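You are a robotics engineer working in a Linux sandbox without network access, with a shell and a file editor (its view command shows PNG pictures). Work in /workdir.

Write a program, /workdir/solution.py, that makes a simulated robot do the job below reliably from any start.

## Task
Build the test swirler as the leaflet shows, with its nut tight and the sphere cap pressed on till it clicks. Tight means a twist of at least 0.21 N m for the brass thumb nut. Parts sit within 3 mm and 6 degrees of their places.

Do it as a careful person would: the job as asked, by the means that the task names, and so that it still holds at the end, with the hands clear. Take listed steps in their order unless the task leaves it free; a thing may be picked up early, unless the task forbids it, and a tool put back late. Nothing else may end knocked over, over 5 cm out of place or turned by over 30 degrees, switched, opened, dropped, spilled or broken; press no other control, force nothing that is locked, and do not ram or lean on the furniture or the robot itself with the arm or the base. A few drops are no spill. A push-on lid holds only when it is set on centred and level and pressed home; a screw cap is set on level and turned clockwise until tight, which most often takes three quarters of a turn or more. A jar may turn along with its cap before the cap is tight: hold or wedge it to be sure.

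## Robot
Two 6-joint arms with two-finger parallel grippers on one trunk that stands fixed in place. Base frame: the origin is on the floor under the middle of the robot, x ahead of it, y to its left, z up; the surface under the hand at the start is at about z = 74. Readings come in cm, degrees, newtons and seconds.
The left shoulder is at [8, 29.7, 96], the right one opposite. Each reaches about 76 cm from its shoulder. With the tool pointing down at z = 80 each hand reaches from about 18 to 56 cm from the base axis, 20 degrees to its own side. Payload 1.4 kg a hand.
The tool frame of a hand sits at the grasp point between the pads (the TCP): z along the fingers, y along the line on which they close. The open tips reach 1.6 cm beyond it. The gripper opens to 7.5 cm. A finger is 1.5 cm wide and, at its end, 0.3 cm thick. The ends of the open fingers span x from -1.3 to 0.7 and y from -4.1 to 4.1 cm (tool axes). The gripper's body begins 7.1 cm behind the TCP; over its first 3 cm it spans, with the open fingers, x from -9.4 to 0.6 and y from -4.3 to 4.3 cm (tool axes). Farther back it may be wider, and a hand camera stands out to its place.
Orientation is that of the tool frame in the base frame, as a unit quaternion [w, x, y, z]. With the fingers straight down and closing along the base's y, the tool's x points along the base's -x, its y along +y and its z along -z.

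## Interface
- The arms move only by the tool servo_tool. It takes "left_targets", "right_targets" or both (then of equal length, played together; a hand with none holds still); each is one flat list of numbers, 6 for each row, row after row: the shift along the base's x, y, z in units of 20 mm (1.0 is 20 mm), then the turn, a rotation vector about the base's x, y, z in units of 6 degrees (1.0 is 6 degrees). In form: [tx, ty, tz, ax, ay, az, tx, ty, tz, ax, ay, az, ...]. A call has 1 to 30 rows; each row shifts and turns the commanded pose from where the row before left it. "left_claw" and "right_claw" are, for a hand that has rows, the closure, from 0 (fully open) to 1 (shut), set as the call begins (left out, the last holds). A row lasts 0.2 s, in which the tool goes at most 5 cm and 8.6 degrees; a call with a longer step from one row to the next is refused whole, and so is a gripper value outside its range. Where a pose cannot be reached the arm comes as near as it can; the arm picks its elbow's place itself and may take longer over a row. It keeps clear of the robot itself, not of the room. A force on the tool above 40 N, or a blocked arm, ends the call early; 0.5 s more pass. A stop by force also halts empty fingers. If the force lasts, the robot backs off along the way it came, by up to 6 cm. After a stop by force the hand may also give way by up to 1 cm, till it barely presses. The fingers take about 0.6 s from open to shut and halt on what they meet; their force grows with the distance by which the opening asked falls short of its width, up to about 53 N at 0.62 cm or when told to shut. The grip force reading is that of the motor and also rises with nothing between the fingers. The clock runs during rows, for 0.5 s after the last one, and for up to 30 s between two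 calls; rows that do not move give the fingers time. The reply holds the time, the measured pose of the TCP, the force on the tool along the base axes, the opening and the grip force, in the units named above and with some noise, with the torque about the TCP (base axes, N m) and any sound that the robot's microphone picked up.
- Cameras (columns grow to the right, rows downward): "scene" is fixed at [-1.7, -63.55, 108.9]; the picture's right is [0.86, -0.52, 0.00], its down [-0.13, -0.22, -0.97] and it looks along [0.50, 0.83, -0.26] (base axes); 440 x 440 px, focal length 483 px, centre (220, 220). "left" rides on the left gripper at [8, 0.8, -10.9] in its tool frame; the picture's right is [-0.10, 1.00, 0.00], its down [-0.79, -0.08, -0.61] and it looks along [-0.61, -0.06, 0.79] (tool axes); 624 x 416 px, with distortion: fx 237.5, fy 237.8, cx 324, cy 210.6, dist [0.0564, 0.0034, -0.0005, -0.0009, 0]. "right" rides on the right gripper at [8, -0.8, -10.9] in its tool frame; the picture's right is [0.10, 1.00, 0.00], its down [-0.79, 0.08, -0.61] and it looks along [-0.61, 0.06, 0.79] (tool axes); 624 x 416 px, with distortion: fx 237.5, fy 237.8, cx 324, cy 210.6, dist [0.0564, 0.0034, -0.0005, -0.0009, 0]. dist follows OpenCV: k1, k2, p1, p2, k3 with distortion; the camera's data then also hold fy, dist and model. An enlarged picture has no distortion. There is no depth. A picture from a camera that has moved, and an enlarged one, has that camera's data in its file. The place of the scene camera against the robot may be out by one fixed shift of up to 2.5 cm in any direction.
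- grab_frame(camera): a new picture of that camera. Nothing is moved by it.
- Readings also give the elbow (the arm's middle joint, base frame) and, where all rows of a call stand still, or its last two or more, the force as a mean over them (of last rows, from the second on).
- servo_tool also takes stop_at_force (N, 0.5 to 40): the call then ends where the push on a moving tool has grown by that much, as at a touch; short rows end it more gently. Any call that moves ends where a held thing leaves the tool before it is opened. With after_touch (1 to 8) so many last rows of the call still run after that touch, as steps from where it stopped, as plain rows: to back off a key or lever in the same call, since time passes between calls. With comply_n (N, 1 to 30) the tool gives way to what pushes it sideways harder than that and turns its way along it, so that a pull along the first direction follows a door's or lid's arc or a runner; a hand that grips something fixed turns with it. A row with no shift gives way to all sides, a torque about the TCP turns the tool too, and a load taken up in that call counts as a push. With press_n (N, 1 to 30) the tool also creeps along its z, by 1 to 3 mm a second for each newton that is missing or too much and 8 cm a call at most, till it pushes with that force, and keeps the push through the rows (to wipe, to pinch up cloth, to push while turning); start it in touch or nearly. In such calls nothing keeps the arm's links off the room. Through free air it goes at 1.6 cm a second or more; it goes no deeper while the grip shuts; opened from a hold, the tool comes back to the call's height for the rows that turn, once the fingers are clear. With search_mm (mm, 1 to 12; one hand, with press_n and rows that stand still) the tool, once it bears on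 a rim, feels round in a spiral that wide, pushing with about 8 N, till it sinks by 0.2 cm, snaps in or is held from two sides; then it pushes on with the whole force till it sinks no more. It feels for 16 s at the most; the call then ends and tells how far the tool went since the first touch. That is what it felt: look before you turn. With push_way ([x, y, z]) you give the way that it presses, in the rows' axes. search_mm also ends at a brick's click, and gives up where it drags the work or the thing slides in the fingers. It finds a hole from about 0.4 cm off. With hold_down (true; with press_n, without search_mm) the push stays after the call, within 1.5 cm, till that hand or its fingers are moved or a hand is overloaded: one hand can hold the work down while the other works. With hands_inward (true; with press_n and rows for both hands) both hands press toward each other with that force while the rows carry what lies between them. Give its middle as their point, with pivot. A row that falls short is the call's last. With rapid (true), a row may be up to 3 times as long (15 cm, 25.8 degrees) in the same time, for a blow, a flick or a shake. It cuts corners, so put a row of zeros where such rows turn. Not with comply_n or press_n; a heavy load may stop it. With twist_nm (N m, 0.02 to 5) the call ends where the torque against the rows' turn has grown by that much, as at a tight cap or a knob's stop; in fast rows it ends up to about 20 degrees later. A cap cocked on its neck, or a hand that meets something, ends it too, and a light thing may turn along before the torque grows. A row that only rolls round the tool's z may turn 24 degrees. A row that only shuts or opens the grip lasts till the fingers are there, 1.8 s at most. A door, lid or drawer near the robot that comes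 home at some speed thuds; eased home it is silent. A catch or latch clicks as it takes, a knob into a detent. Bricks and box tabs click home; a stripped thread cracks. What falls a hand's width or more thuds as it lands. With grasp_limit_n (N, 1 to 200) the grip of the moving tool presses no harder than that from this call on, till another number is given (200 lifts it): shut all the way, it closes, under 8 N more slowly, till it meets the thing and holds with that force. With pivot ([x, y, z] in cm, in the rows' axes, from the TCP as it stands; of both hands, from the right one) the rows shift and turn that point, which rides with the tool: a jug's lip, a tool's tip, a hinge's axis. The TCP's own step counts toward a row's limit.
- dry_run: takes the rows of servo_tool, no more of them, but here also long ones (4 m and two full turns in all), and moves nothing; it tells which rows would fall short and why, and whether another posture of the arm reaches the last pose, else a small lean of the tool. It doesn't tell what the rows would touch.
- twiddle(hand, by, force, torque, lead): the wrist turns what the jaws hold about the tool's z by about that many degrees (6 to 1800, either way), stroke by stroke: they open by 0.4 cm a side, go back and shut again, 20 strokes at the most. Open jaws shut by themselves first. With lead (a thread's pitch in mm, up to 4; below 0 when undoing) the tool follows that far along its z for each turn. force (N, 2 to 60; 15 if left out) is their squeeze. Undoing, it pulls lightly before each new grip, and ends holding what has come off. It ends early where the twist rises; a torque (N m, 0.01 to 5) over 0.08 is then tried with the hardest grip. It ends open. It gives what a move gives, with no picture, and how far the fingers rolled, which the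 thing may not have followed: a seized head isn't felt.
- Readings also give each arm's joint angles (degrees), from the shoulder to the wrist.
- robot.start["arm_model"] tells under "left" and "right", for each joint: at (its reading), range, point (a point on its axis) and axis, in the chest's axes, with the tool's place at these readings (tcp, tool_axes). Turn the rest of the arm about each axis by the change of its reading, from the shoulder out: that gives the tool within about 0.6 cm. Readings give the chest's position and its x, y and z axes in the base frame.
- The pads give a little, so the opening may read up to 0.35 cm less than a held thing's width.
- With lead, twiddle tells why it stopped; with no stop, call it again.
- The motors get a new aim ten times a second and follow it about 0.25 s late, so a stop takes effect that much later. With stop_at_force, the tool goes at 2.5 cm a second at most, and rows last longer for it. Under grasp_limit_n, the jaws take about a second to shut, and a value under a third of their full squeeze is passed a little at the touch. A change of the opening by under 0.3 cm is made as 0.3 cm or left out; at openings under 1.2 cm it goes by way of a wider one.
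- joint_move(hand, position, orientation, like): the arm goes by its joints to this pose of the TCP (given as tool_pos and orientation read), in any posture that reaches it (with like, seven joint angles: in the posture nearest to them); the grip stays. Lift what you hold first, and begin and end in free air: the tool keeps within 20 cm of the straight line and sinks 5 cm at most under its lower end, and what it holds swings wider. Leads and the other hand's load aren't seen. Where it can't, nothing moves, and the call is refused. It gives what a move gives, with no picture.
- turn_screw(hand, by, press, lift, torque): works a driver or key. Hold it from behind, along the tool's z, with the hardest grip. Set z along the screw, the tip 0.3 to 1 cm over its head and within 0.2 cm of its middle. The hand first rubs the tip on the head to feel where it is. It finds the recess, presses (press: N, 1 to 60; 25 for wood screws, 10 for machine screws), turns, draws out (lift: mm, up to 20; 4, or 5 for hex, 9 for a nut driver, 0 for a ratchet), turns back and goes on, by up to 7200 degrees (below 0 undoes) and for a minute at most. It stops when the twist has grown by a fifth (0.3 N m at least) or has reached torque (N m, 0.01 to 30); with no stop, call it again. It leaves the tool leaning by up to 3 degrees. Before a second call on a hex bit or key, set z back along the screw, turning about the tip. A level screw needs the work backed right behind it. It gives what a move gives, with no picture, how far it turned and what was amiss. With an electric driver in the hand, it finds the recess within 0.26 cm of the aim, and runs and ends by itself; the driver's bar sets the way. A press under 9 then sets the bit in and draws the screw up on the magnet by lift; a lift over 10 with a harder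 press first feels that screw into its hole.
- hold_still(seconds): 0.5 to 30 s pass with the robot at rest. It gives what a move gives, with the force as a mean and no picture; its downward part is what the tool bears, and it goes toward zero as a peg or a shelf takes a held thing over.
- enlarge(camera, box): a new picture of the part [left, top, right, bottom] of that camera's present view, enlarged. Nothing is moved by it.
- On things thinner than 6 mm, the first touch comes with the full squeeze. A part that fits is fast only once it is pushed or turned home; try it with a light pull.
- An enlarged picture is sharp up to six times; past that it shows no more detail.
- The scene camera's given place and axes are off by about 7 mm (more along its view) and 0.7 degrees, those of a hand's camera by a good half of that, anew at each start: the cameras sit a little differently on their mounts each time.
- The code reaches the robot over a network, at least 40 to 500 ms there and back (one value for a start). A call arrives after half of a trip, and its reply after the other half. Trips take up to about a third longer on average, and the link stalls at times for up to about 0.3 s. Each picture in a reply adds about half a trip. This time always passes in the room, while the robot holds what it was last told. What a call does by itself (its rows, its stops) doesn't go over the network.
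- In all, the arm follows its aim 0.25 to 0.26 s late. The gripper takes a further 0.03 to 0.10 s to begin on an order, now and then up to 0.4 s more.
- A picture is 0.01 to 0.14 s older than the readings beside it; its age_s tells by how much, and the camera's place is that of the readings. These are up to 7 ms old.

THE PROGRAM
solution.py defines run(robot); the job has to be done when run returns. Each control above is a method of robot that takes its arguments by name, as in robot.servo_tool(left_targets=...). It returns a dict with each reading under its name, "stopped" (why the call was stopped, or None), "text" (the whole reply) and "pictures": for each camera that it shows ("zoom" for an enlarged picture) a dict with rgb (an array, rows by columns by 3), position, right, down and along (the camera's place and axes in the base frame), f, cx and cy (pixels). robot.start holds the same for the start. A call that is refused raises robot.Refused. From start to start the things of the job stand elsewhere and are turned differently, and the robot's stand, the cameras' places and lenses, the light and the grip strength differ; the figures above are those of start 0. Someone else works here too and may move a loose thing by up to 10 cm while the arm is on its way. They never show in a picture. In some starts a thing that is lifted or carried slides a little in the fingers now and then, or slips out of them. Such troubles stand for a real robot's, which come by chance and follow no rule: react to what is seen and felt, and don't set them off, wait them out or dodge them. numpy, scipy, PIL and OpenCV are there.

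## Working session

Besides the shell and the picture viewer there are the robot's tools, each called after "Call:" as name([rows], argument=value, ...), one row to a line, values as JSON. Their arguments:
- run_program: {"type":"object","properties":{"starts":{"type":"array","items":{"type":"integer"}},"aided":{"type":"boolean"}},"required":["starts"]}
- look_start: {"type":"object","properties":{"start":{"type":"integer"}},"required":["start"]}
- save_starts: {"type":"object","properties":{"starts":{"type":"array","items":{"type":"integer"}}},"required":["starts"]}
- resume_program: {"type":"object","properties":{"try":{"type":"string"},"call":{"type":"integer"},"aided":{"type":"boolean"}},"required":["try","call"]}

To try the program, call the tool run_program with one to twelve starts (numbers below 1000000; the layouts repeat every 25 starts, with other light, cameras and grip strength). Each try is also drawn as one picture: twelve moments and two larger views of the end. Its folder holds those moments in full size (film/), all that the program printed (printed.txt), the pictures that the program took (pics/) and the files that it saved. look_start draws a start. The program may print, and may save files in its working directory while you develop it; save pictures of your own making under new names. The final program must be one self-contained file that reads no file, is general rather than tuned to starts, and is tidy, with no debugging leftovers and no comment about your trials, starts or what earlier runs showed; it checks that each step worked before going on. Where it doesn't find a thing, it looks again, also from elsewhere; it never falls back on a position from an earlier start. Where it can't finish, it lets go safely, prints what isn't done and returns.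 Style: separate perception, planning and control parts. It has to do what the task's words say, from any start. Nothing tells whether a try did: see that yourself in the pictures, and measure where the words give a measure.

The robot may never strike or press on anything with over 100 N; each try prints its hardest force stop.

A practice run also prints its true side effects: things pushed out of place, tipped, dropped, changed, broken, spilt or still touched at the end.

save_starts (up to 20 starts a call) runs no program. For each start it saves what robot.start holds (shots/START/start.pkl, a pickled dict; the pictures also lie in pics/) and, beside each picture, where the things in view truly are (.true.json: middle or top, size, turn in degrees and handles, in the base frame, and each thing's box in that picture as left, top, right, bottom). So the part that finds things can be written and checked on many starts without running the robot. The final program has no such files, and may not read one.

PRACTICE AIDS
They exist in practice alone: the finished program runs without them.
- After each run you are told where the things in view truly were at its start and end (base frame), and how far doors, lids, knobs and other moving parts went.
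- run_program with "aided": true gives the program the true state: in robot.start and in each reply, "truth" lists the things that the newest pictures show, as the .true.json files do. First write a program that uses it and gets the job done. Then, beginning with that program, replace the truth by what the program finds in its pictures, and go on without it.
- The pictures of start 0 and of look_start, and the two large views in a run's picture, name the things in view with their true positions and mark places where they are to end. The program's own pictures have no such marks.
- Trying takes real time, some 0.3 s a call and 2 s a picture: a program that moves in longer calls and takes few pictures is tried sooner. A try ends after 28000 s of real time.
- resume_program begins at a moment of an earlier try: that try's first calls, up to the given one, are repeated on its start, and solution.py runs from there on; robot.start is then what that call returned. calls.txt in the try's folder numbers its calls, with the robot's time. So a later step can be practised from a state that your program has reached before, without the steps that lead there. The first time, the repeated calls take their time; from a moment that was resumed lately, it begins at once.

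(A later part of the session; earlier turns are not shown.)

```bash
cd /workdir; cat src/f_fit.py src/g_calib.py src/h_survey.py
```

```text
# =============================================================================
# Perception: pictures, and fitting a known shape to their edges
# =============================================================================

class Picture:
    """One picture with its lens and the pose that its camera is believed to have."""

    def __init__(self, data, camera):
        self.rgb, self.camera = data['rgb'], camera
        self.size = np.array(self.rgb.shape[1::-1])
        self.focal = np.array([data['f'], data.get('fy', data['f'])])
        self.centre = np.array([data['cx'], data['cy']]) - 0.5
        self.dist = np.array(data.get('dist', np.zeros(5)), float)

    @cached_property
    def slopes(self):
        tone = cv2.GaussianBlur(np.log(self.rgb.astype(np.float32) + 20), (0, 0), 0.7)
        return [cv2.Sobel(tone, cv2.CV_32F, *d, scale=1 / 8) for d in ((1, 0), (0, 1))]

    @cached_property
    def noise(self):
        return max(float(np.median(np.sqrt((self.slopes[0] ** 2).mean(2)))), 1e-3)

    def pixels(self, points):
        """Where points of the base frame show."""
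        p = apply(inv(self.camera), points)
        depth = np.maximum(p[..., 2], 0.1)
        x, y = p[..., 0] / depth, p[..., 1] / depth
        k1, k2, p1, p2, k3 = self.dist
        r2 = x * x + y * y
        grow = 1 + r2 * (k1 + r2 * (k2 + r2 * k3))
        return self.centre + self.focal * np.stack(
            [x * grow + 2 * p1 * x * y + p2 * (r2 + 2 * x * x),
             y * grow + p1 * (r2 + 2 * y * y) + 2 * p2 * x * y], -1)

    def shows(self, pixels, border=4):
        return ((pixels > border) & (pixels < self.size - 1 - border)).all(-1)

    def frame_round(self, points):
        """A box of the picture's proportions that holds the points."""
        pixels = np.clip(self.pixels(points), 0, self.size)
        low, high = pixels.min(0), pixels.max(0)
        size = self.size * np.clip(((high - low) / self.size).max(), 1 / 5, 0.7)
        corner = np.clip((low + high - size) / 2, 0, self.size - size)
        return [int(v) for v in (*corner, *(corner + size))]

    def scale(self, point):
        """Pixels per cm at a point."""
        return self.focal[0] / max(apply(inv(self.camera), point)[2], 3.0)

    def edges_across(self, pixels, normals, offsets):
        """Strength (0 to 1) and exact offset of the edges met along each normal."""
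        along = normals[:, ::-1] * [1, -1]
        slope = 0
        for side in (-3, -1.5, 0, 1.5, 3):
            spots = pixels[:, None] + side * along[:, None] + offsets[:, None] * normals[:, None]
            for k in (0, 1):
                taken = cv2.remap(self.slopes[k], spots.astype(np.float32), None, cv2.INTER_CUBIC)
                slope = slope + taken * normals[:, k, None, None] / 5
        slope = np.sqrt((slope ** 2).mean(2))
        before, after = np.roll(slope, 1, 1), np.roll(slope, -1, 1)
        peak = (slope > before) & (slope >= after) & (slope > 1.5 * self.noise)
        peak[:, [0, -1]] = False
        bend = np.where(peak, before - 2 * slope + after, -1)
        exact = offsets + (offsets[1] - offsets[0]) * (before - after) / (2 * bend)
        return peak * slope ** 2 / (slope ** 2 + (3.5 * self.noise) ** 2), exact

    @cached_property
    def grain(self):
        """At each pixel, how clearly an edge runs there and which way, as a vector of twice its angle."""
        gx, gy = self.slopes
        xx, xy, yy = (gx * gx).mean(2), (gx * gy).mean(2), (gy * gy).mean(2)
        return cv2.GaussianBlur(np.dstack([xx - yy, 2 * xy]) / (xx + yy + (5 * self.noise) ** 2)[..., None],
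                                (0, 0), 2.0)

    def agreement(self, pixels, normals):
        """For each set of edge samples: how well they lie on like-running edges."""
        nx, ny = normals.T
        pixels = np.array_split(pixels.astype(np.float32), 1 + len(pixels) // 30000)
        found = np.vstack([cv2.remap(self.grain, some, None, cv2.INTER_NEAREST) for some in pixels])
        return found.reshape(len(found), -1) @ np.stack([nx * nx - ny * ny, 2 * nx * ny], 1).ravel() / len(nx)

    def best_shift(self, pixels, normals, reach):
        """The shift in the picture, up to reach, that lays most samples on like-running edges."""
        few = slice(None, None, 1 + len(pixels) // 400)
        steps = np.arange(-reach, reach + 1, 2.0 + reach // 60)
        shifts = np.array(list(itertools.product(steps, steps)))
        score = self.agreement(shifts[:, None] + pixels[few], normals[few])
        return shifts[np.argmax(score * (1 - 0.15 * (shifts ** 2).sum(1) / reach ** 2))]


class Fit:
    """A shape's pose as fitted to pictures, and the share of its edges that were found."""

    GRID = 0.25
    STAGES = ((4, 1), (2.5, 12), (1.3, 40), (0.8, 60), (0.7, 1))  # width in pixels, tries
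    SHARPNESS = 1  # a higher one gives faint edges less weight

    def __init__(self, picture, shape, guess, doubt, covers=None):
        """doubt: how far off the guess may be along and about its own axes (one sigma)."""
        self.picture, self.shape, self.guess, self.covers = picture, shape, guess, covers
        self.doubt = np.maximum(np.array(doubt, float), 1e-3)
        self.step, self.support, self.count = np.zeros(6), 0.0, 0
        self.information = np.zeros((6, 6))
        self.random = np.random.default_rng(0)
        loose = picture.scale(guess[:3, 3]) * self.doubt[:3].max()
        if loose > 3 and self.STAGES is Fit.STAGES:
            self._jump(min(2.5 * loose, 90))
        for width, tries in self.STAGES:
            if width <= max(2.5, loose):
                self._settle(width, tries)

    @property
    def pose(self):
        return self.guess @ from_step(self.step)

    def _samples(self):
        """Visible edge samples: their points, pixels, normals, and pixel motion per unit of step."""
        picture, T = self.picture, self.pose
        eye = picture.camera[:3, 3]
        local = self.shape.edges(apply(inv(T), eye), 5 / picture.scale(T[:3, 3]))
        samples = placed(T, local)
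        pixels = picture.pixels(samples[:, :3])
        keep = picture.shows(pixels)
        if self.covers is not None and keep.any():
            keep[keep] = ~self.covers.hides(eye, samples[keep, :3])
        local, samples, pixels = local[keep], samples[keep], pixels[keep]
        along = unit(picture.pixels(samples[:, :3] + 0.01 * samples[:, 3:]) - pixels)
        motion = [picture.pixels(apply(self.guess @ from_step(self.step + d), local[:, :3])) - pixels
                  for d in 1e-3 * np.eye(6)]
        return local[:, :3], pixels, along[:, ::-1] * [1, -1], np.stack(motion, -1) / 1e-3

    def _jump(self, reach):
        _, pixels, normals, motion = self._samples()
        if len(pixels) >= 10:
            wanted = np.tile(self.picture.best_shift(pixels, normals, reach), len(pixels))
            J = motion.reshape(-1, 6)
            noise = len(pixels) * 1.0
            self.step += np.linalg.solve(J.T @ J / noise + np.diag(self.doubt ** -2),
                                         J.T @ wanted / noise)

    def _survey(self, width, reach):
        """Along each sample's normal: how much edge lies within about width pixels, and where."""
        _, pixels, normals, motion = self._samples()
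        if len(pixels) < 8:
            return None
        offsets = np.arange(-reach, reach + 0.01, self.GRID)
        strength, exact = self.picture.edges_across(pixels, normals, offsets)
        strength, sigma = strength ** self.SHARPNESS, width / self.GRID
        near, pull = (gaussian_filter1d(a, sigma, axis=1, mode='constant') * sigma * 2.507
                      for a in (strength, strength * exact))
        J = np.einsum('nk,nkj->nj', normals, motion)

        def lookup(table, steps):
            columns = np.clip(np.round((steps @ J.T + reach) / self.GRID), 0, len(offsets) - 1)
            return table[np.arange(len(J)), columns.astype(int)]

        return J, partial(lookup, near), partial(lookup, pull / (near + 1e-9))

    def _settle(self, width, tries):
        """Pulls the samples to the edges within about width pixels, from several beginnings."""
        survey = self._survey(width, np.ceil(3 * width + (6 if tries > 1 else 1)))
        if survey is None:
            self.support, self.count = 0.0, 0
            return
        J, near, pull = survey
        variance, prior = 6 * width ** 2, np.diag(self.doubt ** -2)
        scatter = np.linalg.cholesky(inv(6 * J.T @ J / len(J) / 2.5 ** 2 + prior))
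        steps = self.random.normal(size=(tries, 6)) @ scatter.T
        steps[0] = 0
        for _ in range(10):
            weight = (1 - 0.25 / (near(steps) + 0.25)) / variance
            stiffness = (weight[:, None] * J.T) @ J
            push = (weight * pull(steps)) @ J - prior @ self.step
            steps = np.linalg.solve(stiffness + prior, push[..., None])[..., 0]
        hits = np.minimum(near(steps), 1)
        best = np.argmax(hits.sum(1) - 3 * (((self.step + steps) / self.doubt) ** 2).sum(1))
        self.step = self.step + steps[best]
        self.information, self.support, self.count = stiffness[best], hits[best].mean(), len(J)


def fused(fits, doubt, unmodelled):
    """The step that suits fits to several pictures, all from one guess; each picture may be off by unmodelled."""
    weights = [inv(inv(fit.information + 1e-4 * np.eye(6)) + np.diag(np.square(unmodelled))) for fit in fits]
    return np.linalg.solve(np.diag(np.power(doubt, -2.0)) + sum(weights),
                           sum(weight @ fit.step for weight, fit in zip(weights, fits)))


class GripFit(Fit):
    """A fit of a part between the pads; the frame's z runs along the line of sight, where little can be told."""

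    STAGES = ((2.5, 1), (1.3, 20), (0.8, 20), (0.7, 1))
    DOUBT, GOOD = (0.12, 0.04, 0.02, 0.4, 1.5, 0.4), 0.42
    SLIDES, TIPS = np.arange(0.2, 2.2, 0.04), range(-12, 13, 2)

    def __init__(self, picture, shape, guess, covers):
        super().__init__(picture, shape, guess, self.DOUBT, covers)

    def slid_guesses(self, down, count=3):
        """The poses, well apart, to which the part has most likely slid; down is in the frame's axes."""
        points, _, normals, _ = self._samples()
        if len(points) < 8:
            return []
        few = slice(None, None, 1 + len(points) // 120)
        shifts = np.array([slide * down + [aside, 0, 0] for slide in self.SLIDES for aside in (-0.05, 0, 0.05)])
        steps = np.array([(*shift, 0, tip, 0) for tip in self.TIPS for shift in shifts])
        pixels = np.vstack([self.picture.pixels(apply(self.guess, apply(turn(y=tip), points[few]) + shifts[:, None]))
                            for tip in self.TIPS])
        score, guesses = self.picture.agreement(pixels, normals[few]) * np.exp(-(steps[:, 4] / 25) ** 2), []
        for _ in range(count):
            best = np.argmax(score)
            guesses.append(self.guess @ from_step(steps[best]))
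            score[abs(pixels[:, ::4] - pixels[best, ::4]).max((1, 2)) < 7] = -1
        return guesses


class EdgeOnFit(GripFit):
    """For a flat part seen edge on, only its few short cross edges tell how it has slid."""

    DOUBT, GOOD = (0.08, 0, 0.02, 0, 1.0, 0), 0.35
    SHARPNESS = 3

    def _samples(self):
        points, pixels, normals, motion = super()._samples()
        across = abs((normals * unit(motion[..., 0])).sum(1)) > 0.3
        return points[across], pixels[across], normals[across], motion[across]


# =============================================================================
# Perception: where the hands and their cameras truly are
# =============================================================================

def carried_over(T):
    """Turns a small step in the frame of pose T into the same step in T's parent frame."""
    R = T[:3, :3]
    lever = np.cross(np.eye(3), T[:3, 3]) * np.pi / 180
    return np.block([[R, lever @ R], [np.zeros((3, 3)), R]])


class Calibration:
    """A Kalman filter for the arms' joint offsets and sag and the cameras' mounts.

    It learns from pictures of the fingers and of the back plate, whose place it also tracks.
    """

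    ARM_DOUBT = [2.0] * 6 + [0, 0.05, 0.1, 0.15, 0.25, 0] + [0.5] * 3 + [0.7] * 3
    PLATE = slice(36, 39)
    UNMODELLED = np.diag(np.repeat([0.06, 0.12], 3) ** 2)

    def __init__(self, chains, mounts):
        self.chains, self.mounts = chains, mounts
        self.state = np.zeros(39)
        self.spread = np.diag(np.square(self.ARM_DOUBT * 2 + [0] * 3))

    def _terms(self, hand, state):
        state = self.state if state is None else state
        return state[:36].reshape(2, 3, 6)[HANDS.index(hand)]

    def mount(self, hand, state=None):
        return self.mounts[hand] @ from_step(self._terms(hand, state)[2])

    def tool(self, hand, read, state=None):
        """The true pose of a tool that is read at the given pose."""
        chain, (offsets, sag, _) = self.chains[hand], self._terms(hand, state)
        q = chain.joints(read)
        return chain.forward(q + offsets + sag * chain.loads(q))

    def reading(self, hand, tool):
        """The pose that is read when the tool truly has the given one."""
        chain, (offsets, sag, _) = self.chains[hand], self._terms(hand, None)
        q = chain.joints(tool) - offsets
        return chain.forward(q - sag * chain.loads(q))

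    def joints(self, hand, tools):
        """The joint readings, sag aside, for a stack of true poses."""
        return self.chains[hand].joints(tools) - self._terms(hand, None)[0]

    def camera(self, hand, read, state=None):
        return self.tool(hand, read, state) @ self.mount(hand, state)

    def plate(self, state=None):
        x, y, yaw = (self.state if state is None else state)[self.PLATE]
        return shift(x, y, TABLE) @ turn(z=yaw)

    def put_plate(self, T):
        """Forgets where the plate was; it is now near the given pose."""
        self.state[self.PLATE] = T[0, 3], T[1, 3], heading(T[:3, 0])
        self.spread[self.PLATE, :] = self.spread[:, self.PLATE] = 0
        self.spread[self.PLATE, self.PLATE] = np.diag(np.square([5.0, 5.0, 20.0]))

    def learn_fingers(self, hand, seen, information):
        """seen: the tool's pose in the camera's frame."""
        return self._update(lambda state: inv(self.mount(hand, state)), seen, information)

    def learn_plate(self, hand, read, seen, information):
        """seen: the plate's pose in the camera's frame, with any of its slots as the first."""
        off = heading((inv(self.plate()) @ self.camera(hand, read) @ seen)[:3, 0])
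        spin = turn(z=wrap(off, 40) - off)
        seen, information = seen @ spin, carried_over(spin).T @ information @ carried_over(spin)
        return self._update(lambda state: inv(self.camera(hand, read, state)) @ self.plate(state),
                            seen, information)

    def _update(self, expected, seen, information):
        """Takes the sighting in, unless it is too far from what was expected."""
        from_camera = carried_over(inv(seen))
        noise = inv(information + 1e-4 * np.eye(6)) + from_camera @ self.UNMODELLED @ from_camera.T
        state = self.state
        for _ in range(2):
            miss = [to_step(inv(expected(state + d)) @ seen)
                    for d in np.vstack([np.zeros(39), 1e-3 * np.eye(39)])]
            H = (miss[0] - np.array(miss[1:])).T / 1e-3
            innovation = miss[0] + H @ (state - self.state)
            weight = inv(H @ self.spread @ H.T + noise)
            gain = self.spread @ H.T @ weight
            state = self.state + gain @ innovation
        note('  surprise', innovation @ weight @ innovation)
        if innovation @ weight @ innovation > 50:
            return False
        self.state, self.spread = state, self.spread - gain @ H @ self.spread
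        return True


# =============================================================================
# Perception: the table top as a whole
# =============================================================================

class Grid:
    """Square cells over the table; rows run along the base's x, columns along its y."""

    LOW, HIGH = np.array([10.0, -62.0]), np.array([90.0, 66.0])

    def __init__(self, cell):
        self.cell = cell
        self.shape = tuple(((self.HIGH - self.LOW) / cell).astype(int))
        self.spots = self.LOW + cell * np.dstack(np.indices(self.shape))

    def index(self, spots):
        cells = np.round((spots[..., :2] - self.LOW) / self.cell).astype(int)
        return tuple(np.moveaxis(np.clip(cells, 0, np.subtract(self.shape, 1)), -1, 0))

    def cover(self, points):
        """The cells under the convex hull of some points."""
        corners = np.round((points[:, :2] - self.LOW) / self.cell).astype(np.int32)[:, ::-1]
        return cv2.fillConvexPoly(np.zeros(self.shape, np.uint8), cv2.convexHull(corners.copy()), 1) > 0

    def away(self, cells):
        """From each cell to the nearest of the given ones."""
        return distance_transform_edt(~cells) * self.cell


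class View:
    """A whole picture with each pixel named by its colour, judged against the table's."""

    # Log ratios of red and of blue to green, less those of the table.
    TINTS = {'table': (0, 0), 'grey': (0.13, 0.10), 'red': (1.25, -0.07),
             'blue': (-0.33, 0.62), 'brass': (0.37, -0.87)}
    NAMES = list(TINTS) + ['other', 'hidden']

    def __init__(self, picture, hand, read, hidden, usual_tone):
        """hidden: sets of points whose hulls block the view. usual_tone: for when little of the table shows."""
        self.picture, self.hand, self.read = picture, hand, read
        blocked = np.zeros(picture.rgb.shape[:2], np.uint8)
        for points in hidden:
            cv2.fillConvexPoly(blocked, cv2.convexHull(picture.pixels(points).astype(np.int32)), 1)
        blocked = cv2.dilate(blocked, np.ones((15, 15), np.uint8)) > 0
        self.names = np.where(blocked, self.NAMES.index('hidden'), 0).astype(np.uint8)
        tones = np.log(cv2.GaussianBlur(picture.rgb.astype(np.float32), (0, 0), 1.0) + 8)
        tones = np.dstack([tones[..., 0] - tones[..., 1], tones[..., 2] - tones[..., 1], tones[..., 1]])
        self.table_tone = self._table_tone(tones, usual_tone)
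        tones -= self.table_tone
        misses = norm(tones[:, :, None, :2] - np.array(list(self.TINTS.values()), np.float32), axis=-1)
        table = ((misses[..., 0] < 0.08) & (tones[..., 2] > -0.9)).astype(np.uint8)
        table = cv2.morphologyEx(cv2.medianBlur(table, 3), cv2.MORPH_OPEN, np.ones((3, 3), np.uint8))
        misses[..., 0] = np.inf
        names = np.where(misses.min(2) < 0.45, misses.argmin(2), self.NAMES.index('other'))
        self.names[~blocked] = np.where(table, 0, names)[~blocked]
        self.brightness = tones[..., 2]

    def _table_tone(self, tones, usual):
        """The commonest of the greener tones in the middle of the table."""
        spots = np.array(list(itertools.product(range(30, 62), range(-25, 38), [TABLE])))
        seen, pixels = self.look(spots)
        if seen.sum() < 100:
            return usual
        found = tones[pixels][seen]
        found = found[found[:, :2].sum(1) <= np.percentile(found[:, :2].sum(1), 70)]
        near = norm(found[:, None, :2] - found[::10, :2], axis=2) < 0.04
        return np.median(found[near[:, near.sum(0).argmax()]], 0)

    def look(self, points):
        """Which points are in view, and their pixels as array indices."""
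        ahead = apply(inv(self.picture.camera), points)
        pixels = self.picture.pixels(points)
        seen = self.picture.shows(pixels) & (ahead[..., 2] > 0.4 * norm(ahead, axis=-1))
        columns, rows = np.moveaxis(np.where(seen[..., None], np.round(pixels), 0).astype(int), -1, 0)
        return seen & (self.names[rows, columns] != self.NAMES.index('hidden')), (rows, columns)


class Survey:
    """Some views laid over each other on the table's plane."""

    GRID = Grid(0.25)
    BRIGHTNESS = {'black': (-9, -0.3), 'dark': (-0.8, 0.15), 'light': (-0.1, 9)}

    def __init__(self, views):
        self.views = views
        points = np.dstack([self.GRID.spots, np.full(self.GRID.shape, TABLE + 0.5)])
        self.counts = np.zeros((len(View.NAMES),) + self.GRID.shape, np.float32)
        self.brightness = np.zeros(self.GRID.shape, np.float32)
        for view in views:
            seen, pixels = view.look(points)
            weight = seen * (30 / norm(points - view.picture.camera[:3, 3], axis=2)) ** 4
            for index, counts in enumerate(self.counts):
                counts += weight * (view.names[pixels] == index)
            self.brightness += weight * view.brightness[pixels]
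        self.total = self.counts.sum(0)

    def _mean(self, values, kernel):
        def blurred(image):
            return cv2.filter2D(image.astype(np.float32), -1, kernel / kernel.sum())
        return blurred(values / (self.total + 1e-6)) / np.maximum(blurred(self.total > 0), 0.8)

    def _kernels(self, points):
        """A footprint round its middle, and a band round that."""
        cell = self.GRID.cell
        half = int((norm(points, axis=1).max() + 2) / cell)
        inside = np.zeros((2 * half + 1,) * 2, np.uint8)
        corners = cv2.convexHull(np.round(16 * (points[:, ::-1] / cell + half)).astype(np.int32))
        cv2.fillConvexPoly(inside, corners, 1, shift=4)
        away = distance_transform_edt(1 - inside) * cell
        return inside.astype(np.float32), ((away > 0.3) & (away < 1.4)).astype(np.float32)

    def candidates(self, kind, lies, least=0.2):
        """Scores and poses of the patches that have the colour and outline of a part that lies so, best first."""
        table = self.counts[0]
        counts = sum(self.counts[View.NAMES.index(name)] for name in kind.tints if name != 'table')
        low, high = self.BRIGHTNESS.get(kind.colour, (-9, 9))
        poses = [turn(z=angle) @ lie for lie in lies for angle in ([0] if kind.round(lie) else range(0, 180, 10))]
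        best, chosen = np.zeros(self.GRID.shape), np.zeros(self.GRID.shape, int)
        for index, T in enumerate(poses):
            inside, band = self._kernels(apply(T, kind.points)[:, :2])
            brightness = self._mean(self.brightness, inside)
            outline = self._mean(self.total - table, inside) + self._mean(table, band) - 1
            score = (outline * np.minimum(self._mean(counts, inside) / 0.6, 1) ** 2
                     * (brightness > low) * (brightness < high))
            chosen[score > best] = index
            best = np.maximum(best, score)
        found = []
        while best.max() > least and len(found) < 6:
            cell = np.unravel_index(best.argmax(), best.shape)
            spot = self.GRID.spots[cell]
            found.append((best[cell], shift(*spot, TABLE) @ poses[chosen[cell]]))
            best[norm(self.GRID.spots - spot, axis=2) < kind.radius + 1] = 0
        return found

    def surroundings(self, things):
        """All but the given things, as high as the lowest sight lines to the table that pass over it."""
        grid = Surroundings.GRID
        table = (self.counts[0] > 0.25 * self.total)[self.GRID.index(grid.spots)]
        for thing in things:
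            table |= grid.away(grid.cover(apply(thing.pose, thing.kind.points))) < 1.2
        patches = label(table)[0]
        table = patches == np.bincount(patches[table]).argmax()
        table = ~binary_opening(~table, np.ones((2, 2)), border_value=1)
        heights = np.where(table, 0.0, Surroundings.TOP)
        for height in np.r_[1:12, 12:Surroundings.TOP:2]:
            undecided = heights > height
            points = np.c_[grid.spots[undecided], np.full(undecided.sum(), TABLE + height)]
            passes = 0
            for view in self.views:
                seen, pixels = view.look(points)
                eye = view.picture.camera[:3, 3]
                lands = eye + (points - eye) * (eye[2] - TABLE) / max(eye[2] - TABLE - height, 0.1)
                passes = passes | (seen & (view.names[pixels] == 0) & table[grid.index(lands)])
            heights[undecided] = np.where(passes, height, Surroundings.TOP)
        heights = np.minimum(heights, Surroundings.UNSEEN)
        room = grid.cover(np.vstack([grid.spots[table], grid.LOW, (grid.LOW[0], AIRSPACE[1])]))
        heights[room & (grid.spots[..., 0] < 36) & (table.cumsum(0) == 0)] = 0
        return Surroundings(table, heights)


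class Surroundings:
    """The walls and other people's things, as a height map."""

    GRID, TOP = Grid(0.5), 36.0
    UNSEEN = np.where((GRID.spots < AIRSPACE[:2]).all(-1), AIRSPACE[2] - TABLE, TOP)

    def __init__(self, table=np.zeros(GRID.shape, bool), heights=UNSEEN):
        self.table, self.heights = table, heights
        self.table_room = self.GRID.away(~table)
        solid = np.arange(0, self.TOP, self.GRID.cell) < heights[..., None]
        cells = distance_transform_edt(~solid) - np.where(solid, distance_transform_edt(solid), 1)
        self.field = (self.GRID.cell * cells).astype(np.float32)

    def room_on_table(self, spots):
        return self.table_room[self.GRID.index(spots)]

    def may_hold(self, spots):
        """Whether a part of the kit can lie at each spot; anywhere, till the table is mapped."""
        return (self.room_on_table(spots) > 1.4) | (not self.table.any())

    def distance(self, points):
        level = np.clip((points[..., 2] - TABLE) / self.GRID.cell, 0, self.field.shape[2] - 1)
        return self.field[(*self.GRID.index(points), level.astype(int))]
```

```bash
cd /workdir; cat src/i_eyes.py src/i_search.py
```

```text
# =============================================================================
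# Perception: measuring things from close by
# =============================================================================

class Eyes:
    FAIR, GOOD, SURE = 0.35, 0.45, 0.55  # shares of a shape's edges that have to be found
    SEAT_DOUBT, SLOT_DOUBT = (0.2, 0.2, 0.3, 2, 2, 1.5), (0.05, 0.05, 0.05, 1.2, 0.3, 0.3)

    def __init__(self, world, calibration):
        self.world, self.calibration = world, calibration
        self.table_tones = dict.fromkeys(HANDS, 0.0)

    def close_up(self, arm, thing, slack, sinking=0.0):
        points = apply(thing.pose, thing.kind.points)
        return arm.picture(np.vstack([points + unit(points - thing.middle) * slack, points - sinking * UP]))

    def view(self, arm):
        """A whole picture, sorted by colour."""
        picture, tool = arm.picture(), arm.pose
        hidden = [apply(tool @ T, part.corners) for part, T, _ in hand_shape(arm.gap).members]
        hidden += [apply(thing.pose, thing.kind.points) for thing in self.world.carried_by(arm)]
        view = View(picture, arm.hand, arm.read, hidden, self.table_tones[arm.hand])
        self.table_tones[arm.hand] = view.table_tone
        return view

    def survey(self, views):
        for view in views:
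            view.picture.camera = self.calibration.camera(view.hand, view.read)
        return Survey(views)

    def clues(self, arm, spot, radius):
        known = [(thing.kind.shape, thing.pose) for thing in self.world.things if norm(thing.middle - spot) < 30]
        return Clues(arm.picture(spot + ring(radius, 0, 5)[:, :3]), self.view(arm),
                     Group([(hand_shape(arm.gap), arm.pose)] + known), spot)

    def fingers(self, arm, doubt):
        """Learns from the fingers how the camera sits on the hand."""
        picture = arm.picture(apply(arm.pose, list(itertools.product([0], (-4.5, 4.5), (-3, 3)))))
        picture.camera = self.calibration.mount(arm.hand)
        sight = -unit(picture.camera[:3, 3]) * doubt[2]
        fit = max((Fit(picture, finger_edges(arm.gap), shift(*sight * k), doubt) for k in (0, -0.7, 0.7, -1.4, 1.4)),
                  key=lambda fit: fit.support)
        shown(picture, fit, 'fingers', to_step(fit.pose))
        return fit.support > 0.65 and self.calibration.learn_fingers(
            arm.hand, inv(picture.camera) @ fit.pose, fit.information)

    def sight_plate(self, arm, rough, anew=False):
        """Learns from the plate where the camera is; anew, also where the plate is."""
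        plate = self.world.plate
        picture = self.close_up(arm, plate, 4 if rough else 1)
        if rough:
            fit = self.fit(arm, picture, [plate], plate.pose, (2, 2, 1, 2.5, 2.5, 4), range(-15, 16, 10))
        else:
            fit = self.fit(arm, picture, [plate], plate.pose, (0.5, 0.5, 0.5, 1, 1, 1.5))
        if fit.support < self.SURE:
            return not rough and self.sight_plate(arm, True)
        if anew:
            self.calibration.put_plate(fit.pose)
        learnt = self.calibration.learn_plate(arm.hand, arm.read, inv(picture.camera) @ fit.pose, fit.information)
        plate.put(self.calibration.plate())
        return learnt

    def covers(self, arm, picture, own):
        """What may stand between the camera and these things."""
        eye, near = picture.camera[:3, 3], []
        sight = own[0].middle - eye
        for other in self.world.things:
            share = np.clip((other.middle - eye) @ sight / (sight @ sight), 0, 1)
            if other not in own and (norm(eye + share * sight - other.middle)
                                     < other.kind.reach + own[0].kind.reach):
                near.append((other.kind.shape, other.pose))
        return Group([(hand_shape(arm.gap + 0.25), arm.pose)] + near)

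    @staticmethod
    def body(things, frame):
        return Group([(thing.kind.shape, inv(frame) @ thing.pose) for thing in things])

    def fit(self, arm, picture, own, frame, doubt, turns=(0,), spots=((0, 0),)):
        """Fits some things as one body; doubt and the turns and spots to begin at count in the given frame."""
        shape, covers = self.body(own, frame), self.covers(arm, picture, own)
        best = max((Fit(picture, shape, frame @ shift(*spot) @ turn(z=angle), doubt, covers)
                    for spot in spots for angle in turns), key=lambda fit: fit.support)
        best.motion = best.pose @ inv(frame)
        shown(picture, best, own[0].kind.name, best.step)
        return best

    def standing(self, arm, thing, picture=None, without=None, least=FAIR, doubt=(0.6, 0.6, 0.2, 0.4, 0.4, 2),
                 **beginnings):
        """A loose thing as it is seen from here; None if it isn't about where it was."""
        picture = picture or self.close_up(arm, thing, 1.5)
        own = [part for part in [thing] + self.world.carried_by(thing) if part is not without]
        frame = shift(*thing.middle[:2], TABLE)
        if thing.kind.off_balance(thing.pose) > 1:
            doubt = np.maximum(doubt, (0, 0, 0, 3, 3, 3))
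        fit = self.fit(arm, picture, own, frame, doubt, **beginnings)
        if fit.support < least:
            return None
        seen = fit.motion @ thing.pose
        level = shift(*fit.pose[:2, 3], TABLE) @ turn(z=heading(fit.pose[:3, 0]))
        thing.put(level @ inv(frame) @ thing.pose)
        return seen

    def identify(self, arm, thing):
        """Tells whether a thing is truly about where a survey put it, and how it is turned."""
        if thing.kind is PLATE:
            turns = range(0, 360 if self.world.carried_by(thing) else 40, 10)
        else:
            turns = (0,) if thing.kind.round(thing.pose) else (0, -10, 10, 180, 170, 190)
        picture = self.close_up(arm, thing, 2.5)
        return self.standing(arm, thing, picture, None, self.GOOD, (1, 1, 0.2, 0.4, 0.4, 4), turns=turns) is not None

    def trace(self, arm, host):
        """Follows the plate or the rack to where it may have been pushed."""
        own, frame = [host] + self.world.carried_by(host), shift(*host.middle[:2], TABLE)
        fit = self.fit(arm, self.close_up(arm, host, 10), own, frame, (2, 2, 0.01, 0.01, 0.01, 8),
                       spots=list(itertools.product(range(-8, 9, 4), repeat=2)))
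        host.put(fit.motion @ host.pose)

    def locate(self, arm, thing):
        """Like standing, but also for a thing in a host."""
        if thing.host is None:
            return self.standing(arm, thing)
        picture = self.close_up(arm, thing, 3.5)
        seen = self.standing(arm, thing.host, picture)
        if seen is None:
            return None
        return seen @ thing.local @ (self.leaning(arm, picture, thing, seen) if thing.kind is VANE else np.eye(4))

    def leaning(self, arm, picture, vane, host):
        """How a vane leans in its slot, if it clearly does; host is its host's pose as seen."""
        picture.camera = vane.host.pose @ inv(host) @ picture.camera
        covers, pivot = self.covers(arm, picture, [vane]), shift(z=SLOT_DEPTH / 2)
        fits = [Fit(picture, VANE.shape, vane.pose @ pivot @ turn(x=angle) @ inv(pivot), self.SLOT_DOUBT, covers)
                for angle in (0, -7, 7, -10, 10, -13, 13)]
        best = max(fits, key=lambda fit: fit.support)
        note('  leaning', fits[0].support, best.support, to_step(inv(vane.pose) @ best.pose))
        return inv(vane.pose) @ best.pose if best.support > max(1.3 * fits[0].support, self.FAIR) else np.eye(4)

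    def held(self, arm, thing):
        """A thing's pose in the tool's frame, as far as the camera tells it; a clear slide is remembered."""
        picture = self.close_up(arm, thing, 1.0, sinking=1.5)
        sight = PAD * UP - self.calibration.mount(arm.hand)[:3, 3]
        frame = arm.pose @ shift(z=PAD) @ turn(y=heading(sight[[2, 0]]))
        shape, covers = self.body([thing], frame), self.covers(arm, picture, [thing])
        method = EdgeOnFit if thing.kind is VANE and arm.gap < 1 else GripFit
        stayed = method(picture, shape, frame, covers)
        slid = max([method(picture, shape, guess, covers)
                    for guess in stayed.slid_guesses(unit(-frame[2, :3] * [1, 0, 1]))] + [stayed],
                   key=lambda fit: fit.support)
        fit = slid if slid.support > max(1.25 * stayed.support, method.GOOD) else stayed
        note('  options', stayed.support, slid.support, to_step(inv(frame) @ slid.pose))
        shown(picture, fit, 'held ' + thing.kind.name, difference(frame, fit.pose))
        seen = fit.pose @ inv(frame) @ thing.pose if fit.support > method.GOOD else thing.pose
        if fit is not stayed:
            thing.put(seen, arm)
        return inv(arm.pose) @ seen

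    def seated(self, arm, thing):
        """The fit of a thing against its host, from where it was put; None if one of them isn't seen."""
        picture = self.close_up(arm, thing, 3.5)
        host = self.standing(arm, thing.host, picture, without=thing)
        if host is None:
            return None
        picture.camera = thing.host.pose @ inv(host) @ picture.camera
        fit = self.fit(arm, picture, [thing], thing.pose, self.SEAT_DOUBT)
        return fit if fit.support >= self.GOOD else None


# =============================================================================
# Perception: finding a part that lies anyhow
# =============================================================================

class Clues:
    """The edges in a picture that no known thing accounts for, sorted by the way they run."""

    WAYS = 12
    SLACK = 0.22  # how far a known edge may show from its place

    def __init__(self, picture, view, known, spot):
        """view: the whole picture from the same place. known: the shape of all known things."""
        self.picture, self.view, self.known, self.scale = picture, view, known, picture.scale(spot)
        self.eye = picture.camera[:3, 3]
        slopes = [np.clip(20 * slope / picture.noise, -3e4, 3e4).astype(np.int16) for slope in picture.slopes]
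        edges = (cv2.Canny(*slopes, 100, 180, L2gradient=True) > 0) & (norm(picture.grain, axis=2) > 0.45)
        way = np.arctan2(picture.grain[..., 1], picture.grain[..., 0]) * self.WAYS / (2 * np.pi)
        drawn = np.zeros((self.WAYS,) + edges.shape, bool)
        drawn[self.indices(known.edges(self.eye, 2 / self.scale))] = True
        for k, some in enumerate(drawn):
            edges &= (abs(wrap(way - k, self.WAYS)) > 2) | (self.away(some) > self.SLACK)
        self.edges = edges
        self.distances = np.stack([self.away(edges & (abs(wrap(way - k, self.WAYS)) < 1.3))
                                   for k in range(self.WAYS)])
        self.distances[:, [0, -1]] = self.distances[:, :, [0, -1]] = 9

    def away(self, pixels):
        return cv2.distanceTransform((~pixels).astype(np.uint8), cv2.DIST_L2, 3).clip(0, 999) / self.scale

    def indices(self, samples):
        """The way, the row and the column of edge samples."""
        pixels = self.picture.pixels(samples[..., :3])
        dx, dy = np.moveaxis(self.picture.pixels(samples[..., :3] + 0.01 * samples[..., 3:]) - pixels, -1, 0)
        columns, rows = np.moveaxis(np.clip(pixels + 0.5, 0, self.picture.size - 1).astype(int), -1, 0)
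        return np.round(np.arctan2(dx, -dy) * self.WAYS / np.pi).astype(int) % self.WAYS, rows, columns

    def match(self, samples, tolerance):
        """For each edge sample, from 0 to 1: whether it lies on a clue."""
        return 1 / (1 + (self.distances[self.indices(samples)] / tolerance) ** 2)

    def open(self, points):
        return self.picture.shows(self.picture.pixels(points)) & ~self.known.hides(self.eye, points)

    def tinted(self, kind, points):
        return np.isin(self.view.names[self.view.look(points)[1]], [View.NAMES.index(name) for name in kind.tints])

    def promise(self, kind, points):
        """How well the clues and the colour round some points would suit a part's middle."""
        blurred = cv2.GaussianBlur(self.edges.astype(np.float32), (0, 0), 0.6 * kind.reach * self.scale)
        density = blurred[self.indices(np.c_[points, 0 * points])[1:]] * self.scale * kind.reach
        return ((0.1 + np.minimum(density, 1) * self.picture.shows(self.picture.pixels(points)))
                * (0.3 + self.tinted(kind, points)))


class Search:
    """Draws poses by chance where there are clues, and improves ever fewer of them."""

    SIGHTS = Rotation.random(400, random_state=0).apply(UP)
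    ROUNDS = ((3000, 12, 0.3), (600, 40, 0.22), (200, 60, 0.16), (80, 80, 0.12))  # poses, tries, tolerance
    DOUBT = np.repeat([0.2, 4], 3)
    UNMODELLED = np.repeat([0.15, 0.3], 3)

    def __init__(self, kind, clues, world):
        self.kind, self.clues, self.world = kind, clues, world
        self.random = np.random.default_rng(0)
        self.shape = Group([(kind.shape, shift(*-kind.middle))])  # all poses here are those of its middle
        self.points = self.random.permutation(kind.points - kind.middle)
        outlines = [self.shape.edges(25 * sight, max(0.2, kind.reach / 14)) for sight in self.SIGHTS]
        self.outlines = np.array([edges[np.linspace(0, len(edges) - 1, 60).astype(int)] for edges in outlines])

    def near(self, spot, radius, hunches):
        """How sure (0 to 1) the likeliest pose near a spot is, and that pose; hunches are poses to try as well."""
        poses = self.first_draw(spot, radius, 120000)
        scores = self.scores(poses, 0.4, 4)
        for count, tries, tolerance in self.ROUNDS:
            poses = self.best(poses, scores, count, 0.4)
            for size in (1.3 * tolerance, 0.6 * tolerance):
                poses, scores = self.improved(poses, tries, size, tolerance)
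        guesses = [*self.best(poses, scores, 10, 1.0), *(T @ shift(*self.kind.middle) for T in hunches)]
        found = [self.fitted(T) for T in guesses]
        note('  found', *[x for s, T in sorted(found, key=lambda p: -p[0])[:3] for x in (s, T[:3, 3], lean(T))])
        for _ in range(2):
            found = [self.fitted(max(found, key=lambda pair: pair[0])[1])]
        return found[0][0], found[0][1] @ shift(*-self.kind.middle)

    def first_draw(self, spot, radius, count):
        """Half of the poses are as the part would lie on a level top, half are turned anyhow."""
        points = self.random.uniform(-1, 1, (4 * count, 3)) * [radius, radius, 7] + (*spot[:2], TABLE + 7)
        likely = (np.prod([clues.promise(self.kind, points) for clues in self.clues], 0) ** 1.5
                  * np.exp((TABLE - points[:, 2]) / 5) * (1e-6 + self.world.surroundings.may_hold(points)))
        poses = np.tile(np.eye(4), (count, 1, 1))
        poses[:, :3, 3] = self.random.choice(points, count, p=likely / likely.sum())
        poses[:, :3, :3] = Rotation.random(count, random_state=0).as_matrix()
        headings = Rotation.from_rotvec(self.random.uniform(0, 7, (count // 2, 1)) * UP).as_matrix()
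        poses[1::2, :3, :3] = headings @ self.random.choice(np.array(self.kind.lies), count // 2)[:, :3, :3]
        return poses

    def scores(self, poses, tolerance, every):
        if len(poses) > 10000:
            return np.hstack([self.scores(some, tolerance, every) for some in np.array_split(poses, 20)])
        back, middles, total = poses[:, :3, :3].transpose(0, 2, 1), poses[:, None, :3, 3], 0
        for clues in self.clues:
            sights = (back * (clues.eye - middles)).sum(2)
            outlines = self.outlines[(sights @ self.SIGHTS.T).argmax(1), ::every]
            samples = np.dstack([outlines[..., :3] @ back + middles, outlines[..., 3:] @ back])
            total += clues.match(samples, tolerance).mean(1)
        return total * np.interp(self.kind.off_balance(poses), (3, 12), (1.12, 1))

    def improved(self, poses, tries, size, tolerance):
        """For each pose the best of some tries near it, and its score."""
        steps = self.random.normal(size=(len(poses), tries, 6)) * size * (np.arange(tries) / tries)[:, None] ** 0.5
        tried = np.repeat(poses[:, None], tries, 1)
        turns = Rotation.from_rotvec(steps[..., 3:].reshape(-1, 3) / (0.8 * self.kind.reach)).as_matrix()
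        tried[..., :3, :3] = turns.reshape(-1, tries, 3, 3) @ tried[..., :3, :3]
        tried[..., :3, 3] += steps[..., :3]
        scores = self.scores(tried.reshape(-1, 4, 4), tolerance, 1 + (tolerance > 0.2)).reshape(-1, tries)
        return tried[np.arange(len(poses)), scores.argmax(1)], scores.max(1)

    def plausible(self, poses, slack):
        """Less than 1 for poses that float, lie inside something, or lean against nothing."""
        points = self.points[:10 ** 6 // len(poses)] @ poses[:, :3, :3].transpose(0, 2, 1) + poses[:, None, :3, 3]
        things, table = self.world.distance(points), points[..., 2].min(1) - TABLE
        unpropped = (self.kind.off_balance(poses) > 25 * slack) & (things.min(1) > slack)
        return (np.interp(abs(np.minimum(things.min(1).clip(0), table)), (slack, slack + 1), (1, 0.5))
                * np.interp((things < 0).mean(1), (0.35, 0.7), (1, 0.3)) * np.where(unpropped, 0.7, 1)
                * np.where(self.world.surroundings.may_hold(poses[:, :3, 3]), 1, 0.6))

    def best(self, poses, scores, count, apart):
        """The best poses that are unlike each other."""
        order = np.argsort(-scores)[:3 * count + 100]
        poses = poses[order[np.argsort(-scores[order] * self.plausible(poses[order], 0.5))]]
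        marks = np.hstack([poses[:, :3, 3], poses[:, :3, 2] * self.kind.reach])
        neighbours, left = cKDTree(marks).query_ball_point(marks, apart), np.ones(len(poses), bool)
        for i, others in enumerate(neighbours):
            if left[i]:
                left[[j for j in others if j > i]] = False
        return poses[left][:count]

    def fitted(self, guess):
        """Fits a guess to each picture; gives how sure it is, and the pose that suits all pictures."""
        fits = [Fit(clues.picture, self.shape, guess, self.DOUBT, clues.known) for clues in self.clues]
        matches, tints = [], [[0]]
        for clues, fit in zip(self.clues, fits):
            samples = placed(fit.pose, self.shape.edges(apply(inv(fit.pose), clues.eye), 0.2))
            matches.append(np.where(clues.open(samples[:, :3]), clues.match(samples, 0.1), 0.35))
            points = apply(fit.pose, 0.85 * self.points)
            tints.append(clues.tinted(self.kind, points[clues.open(points)]))
        T = guess @ from_step(fused(fits, self.DOUBT, self.UNMODELLED))
        return np.hstack(matches).mean() * min(np.hstack(tints).mean() / 0.6, 1) * self.plausible(T[None], 0.35)[0], T
```

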